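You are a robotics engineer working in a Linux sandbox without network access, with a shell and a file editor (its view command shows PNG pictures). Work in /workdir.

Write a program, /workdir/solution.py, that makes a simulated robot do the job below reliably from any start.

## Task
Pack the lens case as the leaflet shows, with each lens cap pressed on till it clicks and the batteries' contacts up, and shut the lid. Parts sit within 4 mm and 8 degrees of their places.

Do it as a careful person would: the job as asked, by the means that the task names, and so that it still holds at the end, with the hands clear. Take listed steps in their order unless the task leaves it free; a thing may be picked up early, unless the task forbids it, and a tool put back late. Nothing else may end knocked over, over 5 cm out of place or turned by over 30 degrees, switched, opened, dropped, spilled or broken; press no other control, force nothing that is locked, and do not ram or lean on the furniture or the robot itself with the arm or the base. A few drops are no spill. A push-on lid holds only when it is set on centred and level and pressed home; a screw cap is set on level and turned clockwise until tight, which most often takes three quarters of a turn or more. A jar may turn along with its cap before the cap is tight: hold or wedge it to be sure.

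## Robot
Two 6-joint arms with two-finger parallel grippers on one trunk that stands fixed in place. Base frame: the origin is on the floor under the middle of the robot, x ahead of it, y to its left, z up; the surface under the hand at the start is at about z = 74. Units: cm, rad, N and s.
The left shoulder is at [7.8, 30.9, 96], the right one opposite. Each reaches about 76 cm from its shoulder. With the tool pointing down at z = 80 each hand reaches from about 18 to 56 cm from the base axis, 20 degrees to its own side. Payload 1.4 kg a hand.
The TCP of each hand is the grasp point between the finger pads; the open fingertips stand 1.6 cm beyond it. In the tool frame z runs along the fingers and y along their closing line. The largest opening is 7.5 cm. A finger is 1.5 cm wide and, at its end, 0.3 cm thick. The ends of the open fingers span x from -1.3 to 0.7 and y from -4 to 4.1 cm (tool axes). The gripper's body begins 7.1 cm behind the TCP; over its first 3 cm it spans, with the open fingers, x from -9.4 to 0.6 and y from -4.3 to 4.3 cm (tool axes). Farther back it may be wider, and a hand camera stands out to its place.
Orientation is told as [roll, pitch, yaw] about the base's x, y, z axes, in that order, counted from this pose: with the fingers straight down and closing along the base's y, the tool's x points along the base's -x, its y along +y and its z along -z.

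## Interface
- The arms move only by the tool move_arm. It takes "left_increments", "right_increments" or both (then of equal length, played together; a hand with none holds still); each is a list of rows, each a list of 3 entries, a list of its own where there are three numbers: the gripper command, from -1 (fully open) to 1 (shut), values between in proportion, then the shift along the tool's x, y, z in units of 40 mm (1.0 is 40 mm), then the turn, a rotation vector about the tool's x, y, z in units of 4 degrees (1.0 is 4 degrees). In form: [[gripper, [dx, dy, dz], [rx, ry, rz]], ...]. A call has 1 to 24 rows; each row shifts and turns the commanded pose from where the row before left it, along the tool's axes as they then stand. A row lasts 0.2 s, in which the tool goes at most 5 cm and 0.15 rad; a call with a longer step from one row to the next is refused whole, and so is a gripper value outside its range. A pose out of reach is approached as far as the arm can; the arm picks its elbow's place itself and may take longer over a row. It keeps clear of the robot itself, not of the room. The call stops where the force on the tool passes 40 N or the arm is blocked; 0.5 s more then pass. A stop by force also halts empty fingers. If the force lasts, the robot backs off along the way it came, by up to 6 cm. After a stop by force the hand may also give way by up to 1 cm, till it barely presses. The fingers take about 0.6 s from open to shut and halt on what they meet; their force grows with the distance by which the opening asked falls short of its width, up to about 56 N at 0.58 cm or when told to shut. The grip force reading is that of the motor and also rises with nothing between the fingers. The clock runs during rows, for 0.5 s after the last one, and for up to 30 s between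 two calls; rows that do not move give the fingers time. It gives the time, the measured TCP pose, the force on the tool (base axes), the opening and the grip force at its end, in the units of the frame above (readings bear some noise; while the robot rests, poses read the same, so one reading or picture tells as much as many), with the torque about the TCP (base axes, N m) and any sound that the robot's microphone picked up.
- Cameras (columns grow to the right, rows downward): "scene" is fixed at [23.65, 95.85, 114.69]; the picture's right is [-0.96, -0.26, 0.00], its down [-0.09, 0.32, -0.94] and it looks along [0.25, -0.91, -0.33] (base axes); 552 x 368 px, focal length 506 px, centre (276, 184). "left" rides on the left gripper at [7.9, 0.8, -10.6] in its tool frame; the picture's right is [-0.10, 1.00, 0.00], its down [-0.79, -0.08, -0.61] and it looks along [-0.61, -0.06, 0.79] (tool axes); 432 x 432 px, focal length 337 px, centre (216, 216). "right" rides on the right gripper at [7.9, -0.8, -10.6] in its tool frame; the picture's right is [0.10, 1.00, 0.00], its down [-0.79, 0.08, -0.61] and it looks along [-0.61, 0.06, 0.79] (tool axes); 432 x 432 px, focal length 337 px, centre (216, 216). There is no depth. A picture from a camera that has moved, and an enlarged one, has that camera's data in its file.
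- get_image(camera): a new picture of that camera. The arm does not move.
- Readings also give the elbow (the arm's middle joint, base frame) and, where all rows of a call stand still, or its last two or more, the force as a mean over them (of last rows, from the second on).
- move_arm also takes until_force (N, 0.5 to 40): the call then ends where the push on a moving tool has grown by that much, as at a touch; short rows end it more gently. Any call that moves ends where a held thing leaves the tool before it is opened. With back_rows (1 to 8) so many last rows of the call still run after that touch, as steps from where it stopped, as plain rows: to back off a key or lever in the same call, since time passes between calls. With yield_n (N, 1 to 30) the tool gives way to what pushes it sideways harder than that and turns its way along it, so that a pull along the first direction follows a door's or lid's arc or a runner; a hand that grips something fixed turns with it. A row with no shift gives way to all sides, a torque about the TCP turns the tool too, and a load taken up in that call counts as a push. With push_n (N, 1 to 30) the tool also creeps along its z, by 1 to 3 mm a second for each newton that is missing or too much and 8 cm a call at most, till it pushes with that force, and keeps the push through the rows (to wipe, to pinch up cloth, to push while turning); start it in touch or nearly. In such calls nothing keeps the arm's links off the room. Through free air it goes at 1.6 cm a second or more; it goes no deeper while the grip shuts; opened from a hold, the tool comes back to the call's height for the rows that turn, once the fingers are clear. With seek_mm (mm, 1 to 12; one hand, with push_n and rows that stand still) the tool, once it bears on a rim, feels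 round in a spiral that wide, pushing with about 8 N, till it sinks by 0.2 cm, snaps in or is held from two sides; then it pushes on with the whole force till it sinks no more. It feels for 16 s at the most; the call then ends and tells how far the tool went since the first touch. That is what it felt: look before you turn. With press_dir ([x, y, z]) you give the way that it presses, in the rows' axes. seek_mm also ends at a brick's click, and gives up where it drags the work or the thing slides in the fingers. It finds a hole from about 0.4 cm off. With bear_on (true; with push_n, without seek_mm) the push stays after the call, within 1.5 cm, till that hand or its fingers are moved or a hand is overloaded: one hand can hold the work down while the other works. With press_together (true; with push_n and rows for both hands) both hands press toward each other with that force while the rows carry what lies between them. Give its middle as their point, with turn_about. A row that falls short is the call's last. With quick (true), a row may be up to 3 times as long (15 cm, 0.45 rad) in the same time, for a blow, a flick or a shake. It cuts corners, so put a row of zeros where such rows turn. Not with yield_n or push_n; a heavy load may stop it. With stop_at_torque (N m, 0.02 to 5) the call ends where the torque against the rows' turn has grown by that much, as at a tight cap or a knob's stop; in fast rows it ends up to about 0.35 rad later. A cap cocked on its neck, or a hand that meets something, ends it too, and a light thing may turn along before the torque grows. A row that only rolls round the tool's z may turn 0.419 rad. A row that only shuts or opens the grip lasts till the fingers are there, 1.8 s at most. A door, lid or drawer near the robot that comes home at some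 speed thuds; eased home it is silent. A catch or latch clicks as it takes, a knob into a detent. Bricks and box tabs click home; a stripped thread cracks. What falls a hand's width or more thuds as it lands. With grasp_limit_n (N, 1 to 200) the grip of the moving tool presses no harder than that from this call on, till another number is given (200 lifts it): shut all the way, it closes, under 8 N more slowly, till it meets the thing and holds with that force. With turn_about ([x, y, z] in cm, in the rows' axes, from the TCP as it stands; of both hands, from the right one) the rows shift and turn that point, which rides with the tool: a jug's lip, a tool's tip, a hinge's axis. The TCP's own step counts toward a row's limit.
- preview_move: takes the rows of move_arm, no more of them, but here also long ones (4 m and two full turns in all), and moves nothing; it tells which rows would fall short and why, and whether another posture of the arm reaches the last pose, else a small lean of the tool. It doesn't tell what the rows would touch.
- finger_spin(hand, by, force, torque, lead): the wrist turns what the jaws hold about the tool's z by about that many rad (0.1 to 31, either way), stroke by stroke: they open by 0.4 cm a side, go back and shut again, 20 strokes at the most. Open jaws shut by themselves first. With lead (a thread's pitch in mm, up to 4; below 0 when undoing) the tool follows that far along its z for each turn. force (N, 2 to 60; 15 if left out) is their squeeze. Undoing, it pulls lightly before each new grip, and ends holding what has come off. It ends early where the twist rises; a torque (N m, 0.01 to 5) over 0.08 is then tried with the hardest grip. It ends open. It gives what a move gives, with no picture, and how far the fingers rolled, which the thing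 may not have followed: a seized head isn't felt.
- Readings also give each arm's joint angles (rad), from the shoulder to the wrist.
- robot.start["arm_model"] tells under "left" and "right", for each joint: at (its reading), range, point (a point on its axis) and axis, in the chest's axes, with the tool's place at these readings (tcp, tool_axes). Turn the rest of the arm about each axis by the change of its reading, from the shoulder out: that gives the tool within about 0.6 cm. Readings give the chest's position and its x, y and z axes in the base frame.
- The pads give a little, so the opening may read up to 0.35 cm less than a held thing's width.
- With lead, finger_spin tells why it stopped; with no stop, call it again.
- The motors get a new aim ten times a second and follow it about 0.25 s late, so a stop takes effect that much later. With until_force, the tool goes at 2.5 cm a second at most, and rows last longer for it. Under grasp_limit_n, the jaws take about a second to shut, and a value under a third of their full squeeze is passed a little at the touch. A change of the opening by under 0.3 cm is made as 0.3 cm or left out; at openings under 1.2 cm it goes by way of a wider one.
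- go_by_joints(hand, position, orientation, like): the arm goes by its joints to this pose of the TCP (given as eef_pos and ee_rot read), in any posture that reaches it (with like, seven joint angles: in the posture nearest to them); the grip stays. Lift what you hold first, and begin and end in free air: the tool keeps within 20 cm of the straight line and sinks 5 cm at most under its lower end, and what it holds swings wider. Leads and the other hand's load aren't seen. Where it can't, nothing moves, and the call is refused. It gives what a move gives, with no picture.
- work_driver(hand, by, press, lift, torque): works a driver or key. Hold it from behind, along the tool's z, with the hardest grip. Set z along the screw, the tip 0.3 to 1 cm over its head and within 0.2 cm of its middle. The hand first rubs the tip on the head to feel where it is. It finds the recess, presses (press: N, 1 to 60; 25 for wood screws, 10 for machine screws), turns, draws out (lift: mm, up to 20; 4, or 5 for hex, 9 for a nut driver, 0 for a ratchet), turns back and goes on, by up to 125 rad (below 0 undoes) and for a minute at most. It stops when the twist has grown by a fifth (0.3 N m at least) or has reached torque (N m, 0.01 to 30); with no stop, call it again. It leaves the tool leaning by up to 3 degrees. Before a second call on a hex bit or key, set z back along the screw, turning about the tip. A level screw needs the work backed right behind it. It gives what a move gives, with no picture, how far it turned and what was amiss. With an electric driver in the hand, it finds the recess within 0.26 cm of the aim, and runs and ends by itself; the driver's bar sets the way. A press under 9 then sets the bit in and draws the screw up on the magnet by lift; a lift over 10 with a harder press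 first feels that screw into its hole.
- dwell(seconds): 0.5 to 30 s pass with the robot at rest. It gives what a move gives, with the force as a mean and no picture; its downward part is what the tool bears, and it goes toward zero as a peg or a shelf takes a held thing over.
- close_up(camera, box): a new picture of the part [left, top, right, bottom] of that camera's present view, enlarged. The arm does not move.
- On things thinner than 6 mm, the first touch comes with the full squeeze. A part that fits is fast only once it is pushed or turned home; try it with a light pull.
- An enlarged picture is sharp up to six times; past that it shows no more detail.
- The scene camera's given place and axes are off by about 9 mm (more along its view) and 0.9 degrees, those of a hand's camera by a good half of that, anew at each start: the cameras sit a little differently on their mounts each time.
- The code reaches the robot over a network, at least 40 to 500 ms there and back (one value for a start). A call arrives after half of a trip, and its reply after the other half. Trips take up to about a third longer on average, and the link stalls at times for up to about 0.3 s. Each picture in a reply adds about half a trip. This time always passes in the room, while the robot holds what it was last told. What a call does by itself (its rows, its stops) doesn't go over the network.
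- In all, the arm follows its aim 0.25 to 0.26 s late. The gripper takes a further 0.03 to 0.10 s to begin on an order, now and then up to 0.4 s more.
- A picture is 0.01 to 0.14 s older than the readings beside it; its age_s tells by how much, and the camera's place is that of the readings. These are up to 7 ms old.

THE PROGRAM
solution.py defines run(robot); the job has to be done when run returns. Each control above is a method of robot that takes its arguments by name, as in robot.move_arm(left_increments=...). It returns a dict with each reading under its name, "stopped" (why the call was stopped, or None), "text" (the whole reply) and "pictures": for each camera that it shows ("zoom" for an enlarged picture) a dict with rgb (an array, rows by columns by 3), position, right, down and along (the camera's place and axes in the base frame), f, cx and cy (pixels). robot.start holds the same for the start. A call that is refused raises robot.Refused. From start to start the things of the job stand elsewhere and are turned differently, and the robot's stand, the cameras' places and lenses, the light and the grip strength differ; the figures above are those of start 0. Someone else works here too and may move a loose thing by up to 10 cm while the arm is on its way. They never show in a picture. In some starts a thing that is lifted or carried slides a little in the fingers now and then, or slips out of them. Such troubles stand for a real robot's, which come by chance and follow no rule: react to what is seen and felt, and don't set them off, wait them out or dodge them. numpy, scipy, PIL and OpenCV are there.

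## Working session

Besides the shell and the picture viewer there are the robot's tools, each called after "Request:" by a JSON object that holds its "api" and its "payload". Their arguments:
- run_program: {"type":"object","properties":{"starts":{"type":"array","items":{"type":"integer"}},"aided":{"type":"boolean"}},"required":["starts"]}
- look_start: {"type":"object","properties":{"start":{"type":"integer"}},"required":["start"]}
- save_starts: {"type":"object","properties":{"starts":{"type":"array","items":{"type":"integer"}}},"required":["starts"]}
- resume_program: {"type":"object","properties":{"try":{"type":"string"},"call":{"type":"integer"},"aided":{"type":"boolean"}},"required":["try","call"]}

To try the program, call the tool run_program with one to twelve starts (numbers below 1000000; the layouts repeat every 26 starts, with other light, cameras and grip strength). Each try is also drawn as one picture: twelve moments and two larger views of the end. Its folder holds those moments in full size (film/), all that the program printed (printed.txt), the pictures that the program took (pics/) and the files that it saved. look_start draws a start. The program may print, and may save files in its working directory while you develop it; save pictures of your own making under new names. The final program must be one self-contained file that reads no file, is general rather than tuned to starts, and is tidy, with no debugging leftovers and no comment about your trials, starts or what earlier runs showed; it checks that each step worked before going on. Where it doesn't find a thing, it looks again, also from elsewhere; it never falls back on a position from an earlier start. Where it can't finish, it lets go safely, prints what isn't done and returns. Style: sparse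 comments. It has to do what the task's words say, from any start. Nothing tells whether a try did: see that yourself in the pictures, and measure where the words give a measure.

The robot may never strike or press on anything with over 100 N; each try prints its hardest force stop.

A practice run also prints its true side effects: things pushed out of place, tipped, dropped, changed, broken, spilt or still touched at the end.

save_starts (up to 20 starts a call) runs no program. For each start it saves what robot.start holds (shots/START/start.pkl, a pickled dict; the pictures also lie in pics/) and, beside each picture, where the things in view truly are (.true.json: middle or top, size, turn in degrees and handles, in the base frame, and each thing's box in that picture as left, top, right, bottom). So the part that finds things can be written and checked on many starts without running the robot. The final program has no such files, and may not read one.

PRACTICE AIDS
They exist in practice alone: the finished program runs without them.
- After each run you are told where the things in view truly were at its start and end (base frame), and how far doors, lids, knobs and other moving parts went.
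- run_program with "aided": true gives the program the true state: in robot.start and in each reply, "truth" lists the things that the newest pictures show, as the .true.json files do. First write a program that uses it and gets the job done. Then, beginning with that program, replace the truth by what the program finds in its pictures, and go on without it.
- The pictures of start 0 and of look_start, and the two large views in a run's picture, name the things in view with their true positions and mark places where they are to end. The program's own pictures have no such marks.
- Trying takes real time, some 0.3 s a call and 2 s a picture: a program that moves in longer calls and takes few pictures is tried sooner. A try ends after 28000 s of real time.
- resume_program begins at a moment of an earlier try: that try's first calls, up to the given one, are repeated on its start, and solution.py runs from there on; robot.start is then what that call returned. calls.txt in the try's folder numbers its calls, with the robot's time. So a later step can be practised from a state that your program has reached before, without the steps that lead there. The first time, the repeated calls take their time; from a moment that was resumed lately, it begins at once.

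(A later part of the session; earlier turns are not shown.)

```bash
cd /workdir; wc -l src/*; cat src/a_geo.py; cat src/f_arm.py
```

```text
   155 src/a_geo.py
   227 src/b_edges.py
   293 src/c_models.py
   407 src/d_world.py
    35 src/e_body.py
   264 src/f_arm.py
   188 src/g_look.py
   215 src/h_plan.py
   288 src/i_hands.py
   327 src/j_job.py
  2399 total
"""Packs the lens case: lenses, caps, filters, batteries, then shuts the lid. Units: cm, rad, N."""
import copy
import heapq
import itertools
from collections import namedtuple

import cv2
import numpy as np
from scipy.spatial.transform import Rotation

cv2.setNumThreads(1)
DEG = np.pi / 180
TABLE = 74.0
EX, EY, EZ = np.eye(3)
RANDOM = np.random.default_rng(0)


# Rigid transforms, as 4 x 4 matrices with any leading axes.

def shift(x=0.0, y=0.0, z=0.0):
    x, y, z = np.broadcast_arrays(x, y, z)
    T = np.zeros(x.shape + (4, 4)) + np.eye(4)
    T[..., 0, 3], T[..., 1, 3], T[..., 2, 3] = x, y, z
    return T


def turn(axis, angle):
    T = np.zeros(np.shape(angle) + (4, 4)) + np.eye(4)
    i, j = (axis + 1) % 3, (axis + 2) % 3
    T[..., i, i] = T[..., j, j] = np.cos(angle)
    T[..., j, i] = np.sin(angle)
    T[..., i, j] = -T[..., j, i]
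    return T


def flat(x, y, yaw=0.0, z=TABLE):
    return shift(x, y, z) @ turn(2, yaw)


def from_twist(v):
    T = shift(*v.T[:3])
    T[..., :3, :3] = Rotation.from_rotvec(v[..., 3:]).as_matrix()
    return T


def to_twist(T):
    return np.r_[T[:3, 3], Rotation.from_matrix(T[:3, :3]).as_rotvec()]


def inv(T):
    U = np.zeros_like(T)
    U[..., :3, :3] = np.swapaxes(T[..., :3, :3], -1, -2)
    U[..., :3, 3] = -(U[..., :3, :3] @ T[..., :3, 3:])[..., 0]
    U[..., 3, 3] = 1
    return U


def apply(T, points):
    return points @ np.swapaxes(T[..., :3, :3], -1, -2) + T[..., None, :3, 3]


def yaw_of(T):
    return np.arctan2(T[..., 1, 0], T[..., 0, 0])


def lean_of(T):
    return np.arccos(np.clip(T[..., 2, 2], -1, 1))


def is_square(T):
    """Whether one of the pose's axes is upright."""
    return np.abs(T[..., 2, :3]).max(-1) > 0.9995


def level(T, z):
    return flat(T[..., 0, 3], T[..., 1, 3], yaw_of(T), z)


def wrap(angle, period=2 * np.pi):
    return (angle + period / 2) % period - period / 2


def norm(v):
    return np.sqrt(np.square(v).sum(-1))


def unit(v):
    v = np.asarray(v, float)
    return v / np.maximum(norm(v), 1e-9)[..., None]


def grid(*axes):
    return [a.ravel() for a in np.meshgrid(*axes, indexing='ij')]


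def span(half, step):
    n = int(round(half / step))
    return np.arange(-n, n + 1) * step


# Arm kinematics. side is +1 for the left arm and -1 for the right one.
# Joints: heading, shoulder, elbow, wrist pitch, wrist side, roll.

UPPER, FORE, WRIST, HAND, OFFSET, BEND = 26.4, 25.23, 7.41, 16.64, 4.4, 0.24
Q_LOW = np.array([-1.9, -1.1, BEND + 0.22, -1.5, -1.48, -2.0])
Q_HIGH = np.array([1.9, 1.7, 2.7, 1.5, 1.48, 2.0])
Q_SPARE = np.array([0.3, 0.3, 0.17, 0.028, 0.045, 0.05])
STIFFNESS = np.array([80, 80, 80, 10, 10, 10]) * 100.0
DOWN = np.diag([-1.0, 1.0, -1.0, 1.0])


def links(side, q):
    q = np.moveaxis(np.asarray(q, float), -1, 0)
    upper = shift(6, 30 * side, 96) @ turn(2, q[0]) @ shift(2) @ turn(1, q[1])
    fore = upper @ shift(z=UPPER) @ turn(1, q[2] - BEND)
    wrist = fore @ shift(z=FORE) @ turn(1, q[3] + BEND)
    tool = wrist @ shift(z=WRIST) @ turn(0, q[4]) @ turn(2, q[5]) @ shift(OFFSET, 0, HAND)
    return upper, fore, wrist, tool


def fk(side, q):
    return links(side, q)[3]


def ik(side, T):
    joint = T[..., :3, 3] - T[..., :3, :3] @ [OFFSET, 0, HAND] - [6, 30 * side, 96]
    heading = np.arctan2(joint[..., 1], joint[..., 0])
    M = turn(2, -heading) @ T
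    pitch = np.arctan2(M[..., 0, 2], M[..., 2, 2]) % (2 * np.pi)
    r = norm(joint[..., :2]) - 2 - WRIST * np.sin(pitch)
    z = joint[..., 2] - WRIST * np.cos(pitch)
    elbow = np.arccos(np.clip((r * r + z * z - UPPER ** 2 - FORE ** 2) / (2 * UPPER * FORE), -1, 1))
    shoulder = np.arctan2(r, z) - np.arctan2(FORE * np.sin(elbow), UPPER + FORE * np.cos(elbow))
    return np.stack([heading, shoulder, elbow + BEND, pitch - shoulder - elbow - BEND,
                     -np.arcsin(np.clip(M[..., 1, 2], -1, 1)), np.arctan2(M[..., 1, 0], M[..., 1, 1])], -1)


def slack(q):
    """How far the joints are from their limits; negative where the pose is out of reach."""
    return np.minimum(q - Q_LOW, Q_HIGH - q).min(-1)


def loaded(side, q, force):
    """The joint angles to ask for so that the soft joints, held at q, push with this force."""
    levers = (fk(side, q[..., None, :] + 1e-4 * np.eye(6)) - fk(side, q)[..., None, :, :])[..., :3, 3] / 1e-4
    return q + levers @ force / STIFFNESS


def camera_mount(side):
    along = unit([-0.6097, -0.0593 * side, 0.7904])
    right = unit([-0.0975 * side, 0.9952, 0.0])
    right = unit(right - along * (right @ along))
    T = shift(7.96, 0.765 * side, -10.64)
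    T[:3, :3] = np.c_[right, np.cross(along, right), along]
    return T


class Trouble(Exception):
    """A step didn't go as planned; the caller may try again."""


LEVER = np.array([40, 40, 32, 22, 18, 10])


class Arm:
    def __init__(self, robot, world, side):
        self.robot, self.world, self.side = robot, world, side
        self.name = 'left' if side > 0 else 'right'
        self.heard = ''
        self.read(robot.start)
        self.command = fk(side, self.q)
        self.take_up()
        self.grip, self.other = -1.0, None
        self.held, self.hold, self.first_hold, self.held_width = None, None, None, 0.0
        self.lens = robot.start['pictures'][self.name]
        self.eye = inv(self.aim) @ np.r_[self.lens['position'], 1]
        self.park = np.array([0.75 * side, -0.3, 1.75, 1.48, 0, 0])

    def read(self, reply):
        roll, pitch, yaw = reply[self.name + '_ee_rot']
        self.q = ik(self.side, shift(*reply[self.name + '_eef_pos']) @ turn(2, yaw) @ turn(1, pitch) @ turn(0, roll) @ DOWN)
        self.width, self.force = reply[self.name + '_gripper_width'], np.array(reply[self.name + '_ft_force'])
        self.stopped, self.fell_short = reply['stopped'], 'out of reach' in reply['text']
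        self.heard += ''.join(line for line in reply['text'].splitlines() if line.startswith('heard'))

    def take_up(self):
        """Counts the posture as the aim; the command's lead over it makes up for the joints' sag and friction."""
        self.aim, self.lead = fk(self.side, self.q), ik(self.side, self.command) - self.q

    def command_for(self, q):
        return fk(self.side, np.clip(q + self.lead, Q_LOW - Q_SPARE, Q_HIGH + Q_SPARE))

    def tool_at(self, q):
        return self.world.calibration.tool(self.side, q)

    def joints(self, T):
        return self.world.calibration.joints(self.side, T)

    @property
    def tool(self):
        return self.tool_at(self.q)

    @property
    def mount(self):
        return self.world.calibration.mount(self.side)

    def frames(self, q):
        cal = self.world.calibration
        return [cal.base(self.side) @ T for T in links(self.side, q + cal.errors(self.side)[0])]

    def solids(self, q):
        upper, fore, wrist, tool = self.frames(q)
        return [Solid(upper, (-5, 5), (-5, 5), (-10, UPPER + 4)), Solid(fore, (-5, 5), (-5, 5), (0, FORE + 4)),
                Solid(wrist, (-8, 6), (-5, 5), (0, WRIST + 4)), Solid(tool, (-10, 11), (-7, 7), (-17, 5))]

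    def gaps(self, q, solids, width=None, load=None):
        """For each posture, the distance from the solids (4 at most) and the height over the table."""
        hand = hand_balls(self.width if width is None else width)
        shapes = UPPER_BALLS, FORE_BALLS, WRIST_BALLS, hand if load is None else np.vstack([hand, load])
        gap, low = np.full((2, q.size // 6), [[4.0], [np.inf]])
        for T, shape in zip(self.frames(q.reshape(-1, 6)), shapes):
            points, radii = apply(T.astype(np.float32), shape[:, :3].astype(np.float32)), shape[:, 3].astype(np.float32)
            axes = np.ascontiguousarray(points.T)
            least, most = (axes - radii[:, None]).min(1), (axes + radii[:, None]).max(1)
            low = np.minimum(low, least[2])
            for solid in solids:
                middle, reach = solid.pose[:3, 3:], solid.reach[:, None] + 4
                near = np.flatnonzero(((least < middle + reach) & (most > middle - reach)).all(0))
                if len(near):
                    gap[near] = np.minimum(gap[near], (solid.distance(points[near]) - radii).min(1))
        return np.stack([gap, low - TABLE], -1).reshape(*q.shape[:-1], 2)

    def obstacles(self):
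        return self.world.solids((self.held,)) + STAND + self.other.solids(self.other.q)

    @property
    def load(self):
        return None if self.held is None else part_balls(self.held, self.hold)

    @property
    def dropped(self):
        return self.held is not None and self.width < self.held_width - 0.45

    def play(self, poses, rest=1, **options):
        """Commands the tool through poses as the readings would give them. Says if it went without a stop."""
        poses = list(poses)
        poses += (poses[-1:] or [self.aim]) * rest
        for start in range(0, len(poses), 24):
            rows = []
            for self.aim in poses[start:start + 24]:
                step = to_twist(inv(self.command) @ self.command_for(ik(self.side, self.aim)))
                step /= max(1, norm(step[:3]) / 4.9, norm(step[3:]) / 0.148)
                self.command = self.command @ from_twist(step)
                rows.append([self.grip, (step[:3] / 4).tolist(), (step[3:] / (4 * DEG)).tolist()])
            self.read(self.robot.move_arm(**{self.name + '_increments': rows}, **options))
            self.fell_short |= not self.stopped and norm((fk(self.side, self.q) - self.aim)[:3, 3]) > 6
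            if self.stopped or self.fell_short:
                self.command = self.command_for(self.q) if self.fell_short else fk(self.side, self.q)
                self.take_up()
            if self.dropped:
                raise Trouble(f'the {self.held.name} has slipped out')
            if self.stopped or self.fell_short:
                return False
        return True

    def line(self, T, step=1.0, rest=1, **options):
        """Straight to the true pose T. The aim stays where it is put, so that a push can be taken back."""
        goal = fk(self.side, self.joints(T))
        way = np.r_[goal[:3, 3] - self.aim[:3, 3], to_twist(inv(self.aim) @ goal)[3:]]
        swing = np.abs(self.joints(T) - ik(self.side, self.aim))[:3].max()
        count = int(max(norm(way[:3]) / step, max(norm(way[3:]), min(swing, 1)) / min(0.06 * step + 0.02, 0.14))) + 1
        poses = [shift(*way[:3] * k) @ self.aim @ from_twist(np.r_[0, 0, 0, way[3:] * k])
                 for k in np.arange(1, count + 1) / count]
        return self.play(poses, rest, **options)

    def go(self, T, step=1.0):
        """Straight through free air; the joints' sag and friction are taken up into the aim."""
        if not self.line(T, step):
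            raise Trouble(f'the {self.name} hand met something')
        self.take_up()

    def push(self, T, force, step=0.5):
        return self.line(self.tool_at(loaded(self.side, self.joints(T), force)), step, 2)

    def settle(self, T, within, height=0.15):
        """Nudges the hand till it rests at T; the joints stick and slip by about a millimetre."""
        for _ in range(12):
            error = T[:3, 3] - self.tool[:3, 3]
            askew = to_twist(inv(self.tool) @ T)[3:] * [1, 1, 0.6]
            if norm(askew) > 1.2 * DEG or norm(error) > 0.4:
                self.go(T)
            elif norm(error[:2]) > within or abs(error[2]) > height:
                error *= [1, 1, abs(error[2]) > height / 2]
                self.play([shift(*error * 0.75) @ self.aim], 0)
            else:
                break
        self.take_up()

    def set_width(self, width, rows=1, **options):
        self.grip = float(np.clip(1 - width / 3.75, -1, 1))
        self.play([], rows, **options)

    def upright(self, q):
        """The nearest postures in which a held part stands upright, as far as the joints allow."""
        if self.held is None or not len(q):
            return q
        pose = self.tool_at(q) @ self.hold
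        axis = unit(np.cross(pose[:, :3, 2], EZ)) * lean_of(pose)[:, None]
        pose[:, :3, :3] = Rotation.from_rotvec(axis).as_matrix() @ pose[:, :3, :3]
        return np.clip(self.joints(pose @ inv(self.hold)), Q_LOW + 0.25 * np.eye(6)[2], Q_HIGH)

    def way(self, a, b, pace):
        q = np.linspace(a, b, int(norm((b - a) * LEVER) / pace) + 2)
        change = self.upright(q) - q
        if np.abs(change[[0, -1]]).max() > 0.5 or np.abs(np.diff(change, axis=0)).max() > 0.3:
            return q
        return q + change - np.linspace(change[0], change[-1], len(q))

    def route(self, goal, solids):
        """Postures to pass on the way. Margins shrink toward an end that is itself close to something."""
        load, ends = self.load, np.array([self.q, goal])
        at_ends = self.gaps(ends, solids, load=load)

        def free(a, b):
            qs = self.way(a, b, 1.3)
            away = norm((qs[:, None] - ends) * LEVER)[..., None]
            need = np.minimum((at_ends - 0.15 + away * [slope, 0.1 + 1.3 * slope]).min(1), [2.5, 8.0])
            return (self.gaps(qs, solids, load=load) >= need).all()

        slope, trees, tools = 0.15, ([[ends[0]]], [[ends[1]]]), fk(self.side, ends)
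        lifts = ik(self.side, np.vstack([shift(z=up) @ tools @ shift(z=-back) for up, back in ((4, 4), (7, 0), (0, 7))]))
        found = free(*ends) and [ends[0], ends[1]]
        for slope, spread in zip(*grid((0.15, 0.1, 0.05, 0.01), (4, 7, 11, 16, 22))):
            if found:
                break
            vias = ends[0] + (ends[1] - ends[0]) * RANDOM.uniform(-0.2, 1.2, (150, 1)).clip(0, 1)
            vias = np.clip(vias + RANDOM.normal(0, spread, vias.shape) / LEVER, Q_LOW, Q_HIGH)
            vias = self.upright(vias) if slope > 0.07 else vias
            vias = vias[(self.gaps(vias, solids, load=load) > np.minimum(at_ends.min(0) + 1, [2.5, 8])).all(1)]
            vias = sorted(vias, key=lambda v: norm((ends - v) * LEVER).sum())[:16]
            for via in list(lifts[(slack(lifts) > 0) & (spread == 7)]) + vias:
                joined = [next((path + [via] for path in sorted(tree, key=lambda p: norm((p[-1] - via) * LEVER))[:2]
                                if free(path[-1], via)), None) for tree in trees]
                if all(joined):
                    found = joined[0] + joined[1][-2::-1]
                    break
                for tree, path in zip(trees, joined):
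                    tree += [path] if path else []
        if not found:
            raise Trouble(f'no way for the {self.name} arm')
        for k in range(len(found) - 2, 0, -1):
            if free(found[k - 1], found[k + 1]):
                del found[k]
        return found

    def paced(self, path, solids):
        """Tool poses along a route, the closer together the nearer it comes to things or to the arm's full stretch."""
        poses = []
        for a, b in zip(path, path[1:]):
            qs = self.way(a, b, 0.25)
            Ts, room = fk(self.side, qs), self.gaps(qs, solids, load=self.load).min(1)
            steps = inv(Ts[:-1]) @ Ts[1:]
            turns = np.maximum(Rotation.from_matrix(steps[:, :3, :3]).magnitude(), np.abs(np.diff(qs, axis=0))[:, :3].max(1))
            speed = np.clip(np.minimum(0.6 + 0.85 * room, 5 * (qs[:, 2] - BEND)), 1, 4)
            time = np.r_[0, np.cumsum(np.maximum(norm(steps[:, :3, 3]), 29 * turns) / speed[1:])]
            ticks = np.linspace(0, time[-1], int(time[-1]) + 2)[1:]
            poses += list(fk(self.side, np.stack([np.interp(ticks, time, angles) for angles in qs.T], 1))) + [Ts[-1]]
        return poses

    def travel(self, goal):
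        solids = self.obstacles()
        for _ in range(3):
            if self.play(self.paced(self.route(goal, solids), solids)):
                return self.take_up()
            if self.stopped:
                break
        raise Trouble(f'the {self.name} arm was stopped on its way')

    def look(self, points=None):
        """A picture taken at rest; given points, an enlarged one of the square that holds them."""
        for _ in range(5):
            picture = self.robot.get_image(camera=self.name)['pictures'][self.name] if points is None else self.enlarge(points)
            if norm(picture['position'] - (fk(self.side, self.q) @ self.eye)[:3]) < 0.25:
                break
            self.play([], 3)
            self.take_up()
        return View(picture, self)

    def enlarge(self, points):
        X, size = apply(inv(self.tool @ self.mount), points), len(self.lens['rgb'])
        uv = X[:, :2] / np.maximum(X[:, 2:], 1) * self.lens['f'] + [self.lens['cx'], self.lens['cy']]
        side = int(np.clip(np.ptp(uv, axis=0).max(), size / 6, size))
        left, top = np.clip((uv.min(0) + uv.max(0) - side) / 2, 0, size - side).astype(int).tolist()
        return self.robot.close_up(camera=self.name, box=[left, top, left + side, top + side])['pictures']['zoom']

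    def sees(self, q, points, solids):
        """Which points lie, from each posture, in the part of the picture that the fingers leave free."""
        cameras = self.tool_at(q) @ self.mount
        X = apply(inv(cameras), points)
        u, v = np.abs(X[..., 0] / X[..., 2]), X[..., 1] / X[..., 2]
        shown = (X[..., 2] > 8) & (v > -0.56) & ((u < 0.56) & (v < -0.16) | (u < 0.17) & (v < 0.22))
        return shown & self.world.in_sight(cameras[..., None, :3, 3], points + 0 * X, solids=solids, margin=0.5)

    def postures(self, count):
        q = RANDOM.uniform([-1.25, -0.6, 0.5, 0.3, -0.9, -1.95], [1.25, 1.3, 2.3, 1.48, 0.9, 1.95], (count, 6))
        tool = fk(self.side, q)
        return q[(np.abs(tool[:, 2, 3] - 95) < 12) & (tool[:, 2, 2] < -0.55) & (tool[:, 0, 3] > 20)]

    def go_to_best(self, q, cost):
        """Goes to the cheapest of these postures that is well clear of everything and can be got to."""
        q = q[np.argsort(cost)[:min(400, np.isfinite(cost).sum())]]
        for goal in q[(self.gaps(q, self.obstacles(), load=self.load) > [3, 8.5]).all(1)][:4]:
            try:
                self.route(goal, self.obstacles())
            except Trouble:
                continue
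            self.travel(goal)
            return True
        return False
```

```bash
cd /workdir; cat src/e_body.py; cat dev/b.sh dev/tumble.py dev/full.py dev/build.py
```

```text
# The arms' shape as balls (x, y, z, radius), and paths that keep it clear of things.

def balls(a, b, count):
    return np.linspace(a, b, count)


FINGER = np.vstack([balls((0.45, 0.15, 1.45, 0.2), (0.35, 0.35, -1.2, 0.35), 5),
                    balls((-0.4, 0.12, 1.45, 0.17), (-1.7, 0.15, 0.15, 0.2), 3),
                    balls((-2.5, 0.2, -0.8, 0.25), (-4.8, 0.3, -3.4, 0.3), 4),
                    balls((0.15, 0.6, -2.3, 0.6), (-0.4, 1.4, -5.3, 1.3), 3),
                    balls((-1.2, 0.3, -1.2, 0.35), (-3.2, 0.9, -4.8, 0.9), 3),
                    balls((-6.3, 0.4, -4.1, 0.4), (-9.1, 0.5, -4.8, 0.5), 3),
                    balls((-3.5, 1.2, -6.5, 1.3), (-8.3, 1.0, -6.5, 1.2), 3)])
PALM = np.vstack([balls((x, -2.9, -8.4, 2.1), (x, 2.9, -8.4, 2.1), 3) for x in (-1, -4.4, -7.8)]
                 + [balls((-4.4, 0, -11.5, 3.6), (-4.4, 0, -16.6, 3.6), 3),
                    balls((1.5, 0, -12.3, 1.3), (5.5, 0, -12.3, 1.3), 3), [[8.5, 0, -11.5, 2.3]]])
WRIST_BALLS = np.array([[0, 0, 0, 4.5], [0, 0, 4, 4], [-4, 0, WRIST, 4], [3, 0, WRIST, 3.5]])
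FORE_BALLS = balls((0, 0, 0, 5), (0, 0, FORE - 4, 4), 6)
UPPER_BALLS = balls((0, 0, 8, 5), (0, 0, UPPER - 5, 5), 3)
STAND = [Solid(shift(), (-20, 17.3), (-47, 47), (0, 89), owner='stand')]


def hand_balls(width):
    finger = FINGER + [0, width / 2, 0, 0]
    return np.vstack([finger, finger * [1, -1, 1, 1], PALM])


def part_balls(thing, hold):
    """A held part's rims, in the tool frame."""
    x, y, z = thing.size
    rim = oblong(0, 0, 0, x, y, 1.0)[0] if thing.period else circle(0, 0, 0, x / 2, 14)[0]
    points = apply(hold, np.vstack([rim + EZ * h for h in np.linspace(0, z, int(z / 2) + 2)] + [0 * EZ]))
    return np.c_[points, np.zeros(len(points))]
# usage: b.sh [state.pkl] [extra appendix...]
cd /workdir; st=$1; [ -n "$st" ] && shift
if [ -n "$st" ] && [ "$st" != - ]; then echo "RESUME='/workdir/runs/$st'" > /tmp/res.py; else echo > /tmp/res.py; fi
python dev/build.py dev/dbg.py dev/full.py /tmp/res.py "$@"
# tumble parts on purpose, then find and right them
TODO=[('lens',1),('cap',2),('filter',1),('battery',1),('battery',2)]
def _pack(s):
    global rests
    s.survey();w=s.world;orig=rests;used=[]
    def attempt(f):
        try: f()
        except Trouble as t:
            print(t);s.recover();s.search_missing()
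    for kind,k in TODO:
        cand=[p for p in w.loose(kind) if p.pose is not None and p not in used]
        p=min(cand,key=lambda p:min(t.min() for t in s.picks(p,p.pose,s.around(p)).values()));used.append(p)
        log('=== TUMBLE',p.name,k)
        rests=lambda *a:np.roll(orig(*a),-k,axis=-3)
        for _ in range(4):
            if p.pose is None or abs(lean_of(p.pose)-k*np.pi/2)<0.2: break
            was=p.tumbled;p.tumbled=True;c=s.righting(p);p.tumbled=was or p.slot is None
            if not np.isfinite(c.cost): log('INF');break
            s.move=c;_nm(s,c);attempt(lambda:s.carry(c))
        rests=orig
        if p.pose is not None: s.mislay(p,True)
        log('=== FIND',_tt(p));s.search_missing()
        for _ in range(5):
            if p.pose is None or not p.tumbled: break
            c=s.righting(p)
            if not np.isfinite(c.cost): log('INF');break
            s.move=c;_nm(s,c);attempt(lambda:s.carry(c))
        log('=== RESULT',p.tumbled,_tt(p))
Packer.pack=_pack
def _tilt(T): return round(np.degrees(np.arccos(np.clip(-T[2,2],-1,1))))
def _nm(s,m):
    if m is None: return
    if isinstance(m,Drag): log('MOVE drag',m.arm.name,m.pocket,m.way,m.length,'from',s.world.case[:2,3],round(yaw_of(s.world.case)/DEG),'to',m.poses[-1][:2,3],round(yaw_of(m.poses[-1])/DEG))
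    elif isinstance(m,Swing): log('MOVE lid',m.arm.name,round(m.goal/DEG),round(m.cost,1),m.way)
    else: log('MOVE',m.part.name,m.arm.name,'tilt',_tilt(m.part.pose@m.grip),_tilt(m.pose@m.grip),'lean',round(lean_of(m.part.pose)/DEG),round(lean_of(m.pose)/DEG),'cost',round(m.cost,1),'from',m.part.pose[:2,3],'err',true_err(m.part),'SEAT' if m.seat is not None else f'aside {m.pose[:2,3]}')
_next=Packer.next_move
def _n(s):
    save_state(s);m=_next(s);_nm(s,m);return m
Packer.next_move=_n
def _truth(part,seat):
    if 'lens case' not in SPY.truth or not true_poses(part): return ''
    P=min([inv(true_case()@seat)@P for P in true_poses(part)],key=lambda P:norm(P[:3,3]))
    return f"TRUE {P[:3,3]} yaw {round(wrap(yaw_of(P),np.pi)/DEG) if part.period else 0} tilt {[t['tilt'] for t in SPY.truth[tname(part)]]}"
def _ins(s,r,arm,target,height): log('  IN',r,f'h {height():.2f}',arm.force,_truth(arm.held,s.move.seat))
traced(Hands,'slide_in',_ins);traced(Hands,'press_on',_ins)
traced(Hands,'sight',lambda s,r,arm,seat:log('  sight missed',r[1],'elbow %.2f'%(arm.q[2]-BEND),'est',(inv(r[0])@arm.tool@arm.hold)[:3,3],_truth(arm.held,seat)))
traced(Hands,'see_lid',lambda s,r,arm:log('  lid',round(s.world.lid/DEG,1),[t['now'] for t in SPY.truth.get('lens case lid',[])]))
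traced(Hands,'find_case',lambda s,r:log('  case',s.world.case[:2,3],round(yaw_of(s.world.case)/DEG),(true_case()[:2,3],round(yaw_of(true_case())/DEG)) if SPY.truth else ''))
traced(Lookout,'search',lambda s,r,*a,**k:log('  search',r,[(t.name,true_err(t)) for t in s.world.parts+[s.world.rack] if t.seat is None and (true_err(t) in('none',) or true_err(t)!='?' and true_err(t)>0.7)],'leaflet',s.world.leaflet is not None))
def _seat(s,r,view,part,seat):
    snap(view,[(part.close,inv(view.pose)@s.case@seat,[])],f'seat {r}');dump(view,'seat',part=part.name,seat=seat)
    log(f'  seat {r}',_truth(part,seat))
traced(World,'seated',_seat)
def _tt(part):
    G=JOB.world.case@inv(true_case()) if 'lens case' in SPY.truth else shift()
    return [(apply(G,np.array([t['centre']]))[0].round(1).tolist(),t['tilt']) for t in SPY.truth.get(tname(part),[])]
def _pp(part,T): return ((T@part.middle)[:3,3].round(1).tolist(),round(lean_of(T)/DEG))
def _ts(s,r,view,part,within):
    snap(view,[(part.any_side(24),inv(view.pose)@T,[]) for T in r],'fallen '+part.name);dump(view,'fallen',part=part.name,last=part.last_pose,within=within)
    log('  sightings',part.name,[_pp(part,T) for T in r],'TRUE',_tt(part))
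traced(World,'tumbled_sightings',_ts)
_mo=World.make_out
def _m(s,views,part):
    guess=part.pose;r=_mo(s,views,part);log('  totals',[round(match(s.without_others(v,part),part.any_side(24),part.pose[None],0.048)[0],2) for v in views[-1:]])
    for v in views: snap(v,[(part.any_side(24),inv(v.pose)@part.pose,[])],f'fallzoom {r}');dump(v,'fallzoom',part=part.name,guess=guess)
    log('  make_out',r,_pp(part,part.pose),'tumbled',part.tumbled,'TRUE',_tt(part));return r
World.make_out=_m
def _rt(s,r,view,part,within):
    f=getattr(view,'last',None);snap(view,[(part.any_side(48),inv(view.pose)@(r.world if r else part.pose),[])],f'refitT {r.support if r else 0:.2f}');dump(view,'refitT',part=part.name)
    log('  refitT',(round(r.support,2),r.count,_pp(part,r.world)) if r else None,'was',_pp(part,part.pose),'TRUE',_tt(part))
traced(World,'refit_tumbled',_rt)
traced(World,'measure_table',lambda s,r,v:log('  table',s.table.ravel(),'cal',s.calibration.x[3:]*np.tile([57.3]*6+[1,1,1,57.3,57.3,57.3]*2,2)))
_rec=Packer.recover
def _r(s): log('RECOVER');_rec(s)
Packer.recover=_r
_run=run
def run(robot):
    global SPY,JOB
    SPY=Spy(robot);init=Packer.__init__
    def new(s,r):
        global JOB
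        init(s,r);JOB=s
    Packer.__init__=new
    if RESUME:
        j=load_state(Packer,robot,RESUME);Packer.__new__=lambda c,r:j;Packer.__init__=lambda s,r:None;j.survey=lambda:None
    try: _run(SPY)
    except Exception: _tb.print_exc(file=_sys.stdout)
    log('END cpu',round(_time.process_time()))
import sys as _sys
RESUME=None
_print=print
def print(*a,**k):
    if 'file' not in k and SPY is not None: log('!!',*a)
    _print(*a,**k)
_look=Arm.look
def _lk(s,*a):
    n=SPY.n;v=_look(s,*a)
    if SPY.n>n+1: log('  retook',(SPY.n-n-1)//2,'elbow %.2f'%(s.q[2]-BEND))
    return v
Arm.look=_lk
import sys,glob
s=''.join(open(f).read() for f in sorted(glob.glob('/workdir/src/[a-z]_*.py')))
for f in sys.argv[1:]: s+='\n\n'+open(f).read()
open('/workdir/solution.py','w').write(s);print(len(s.splitlines()),'lines')
```

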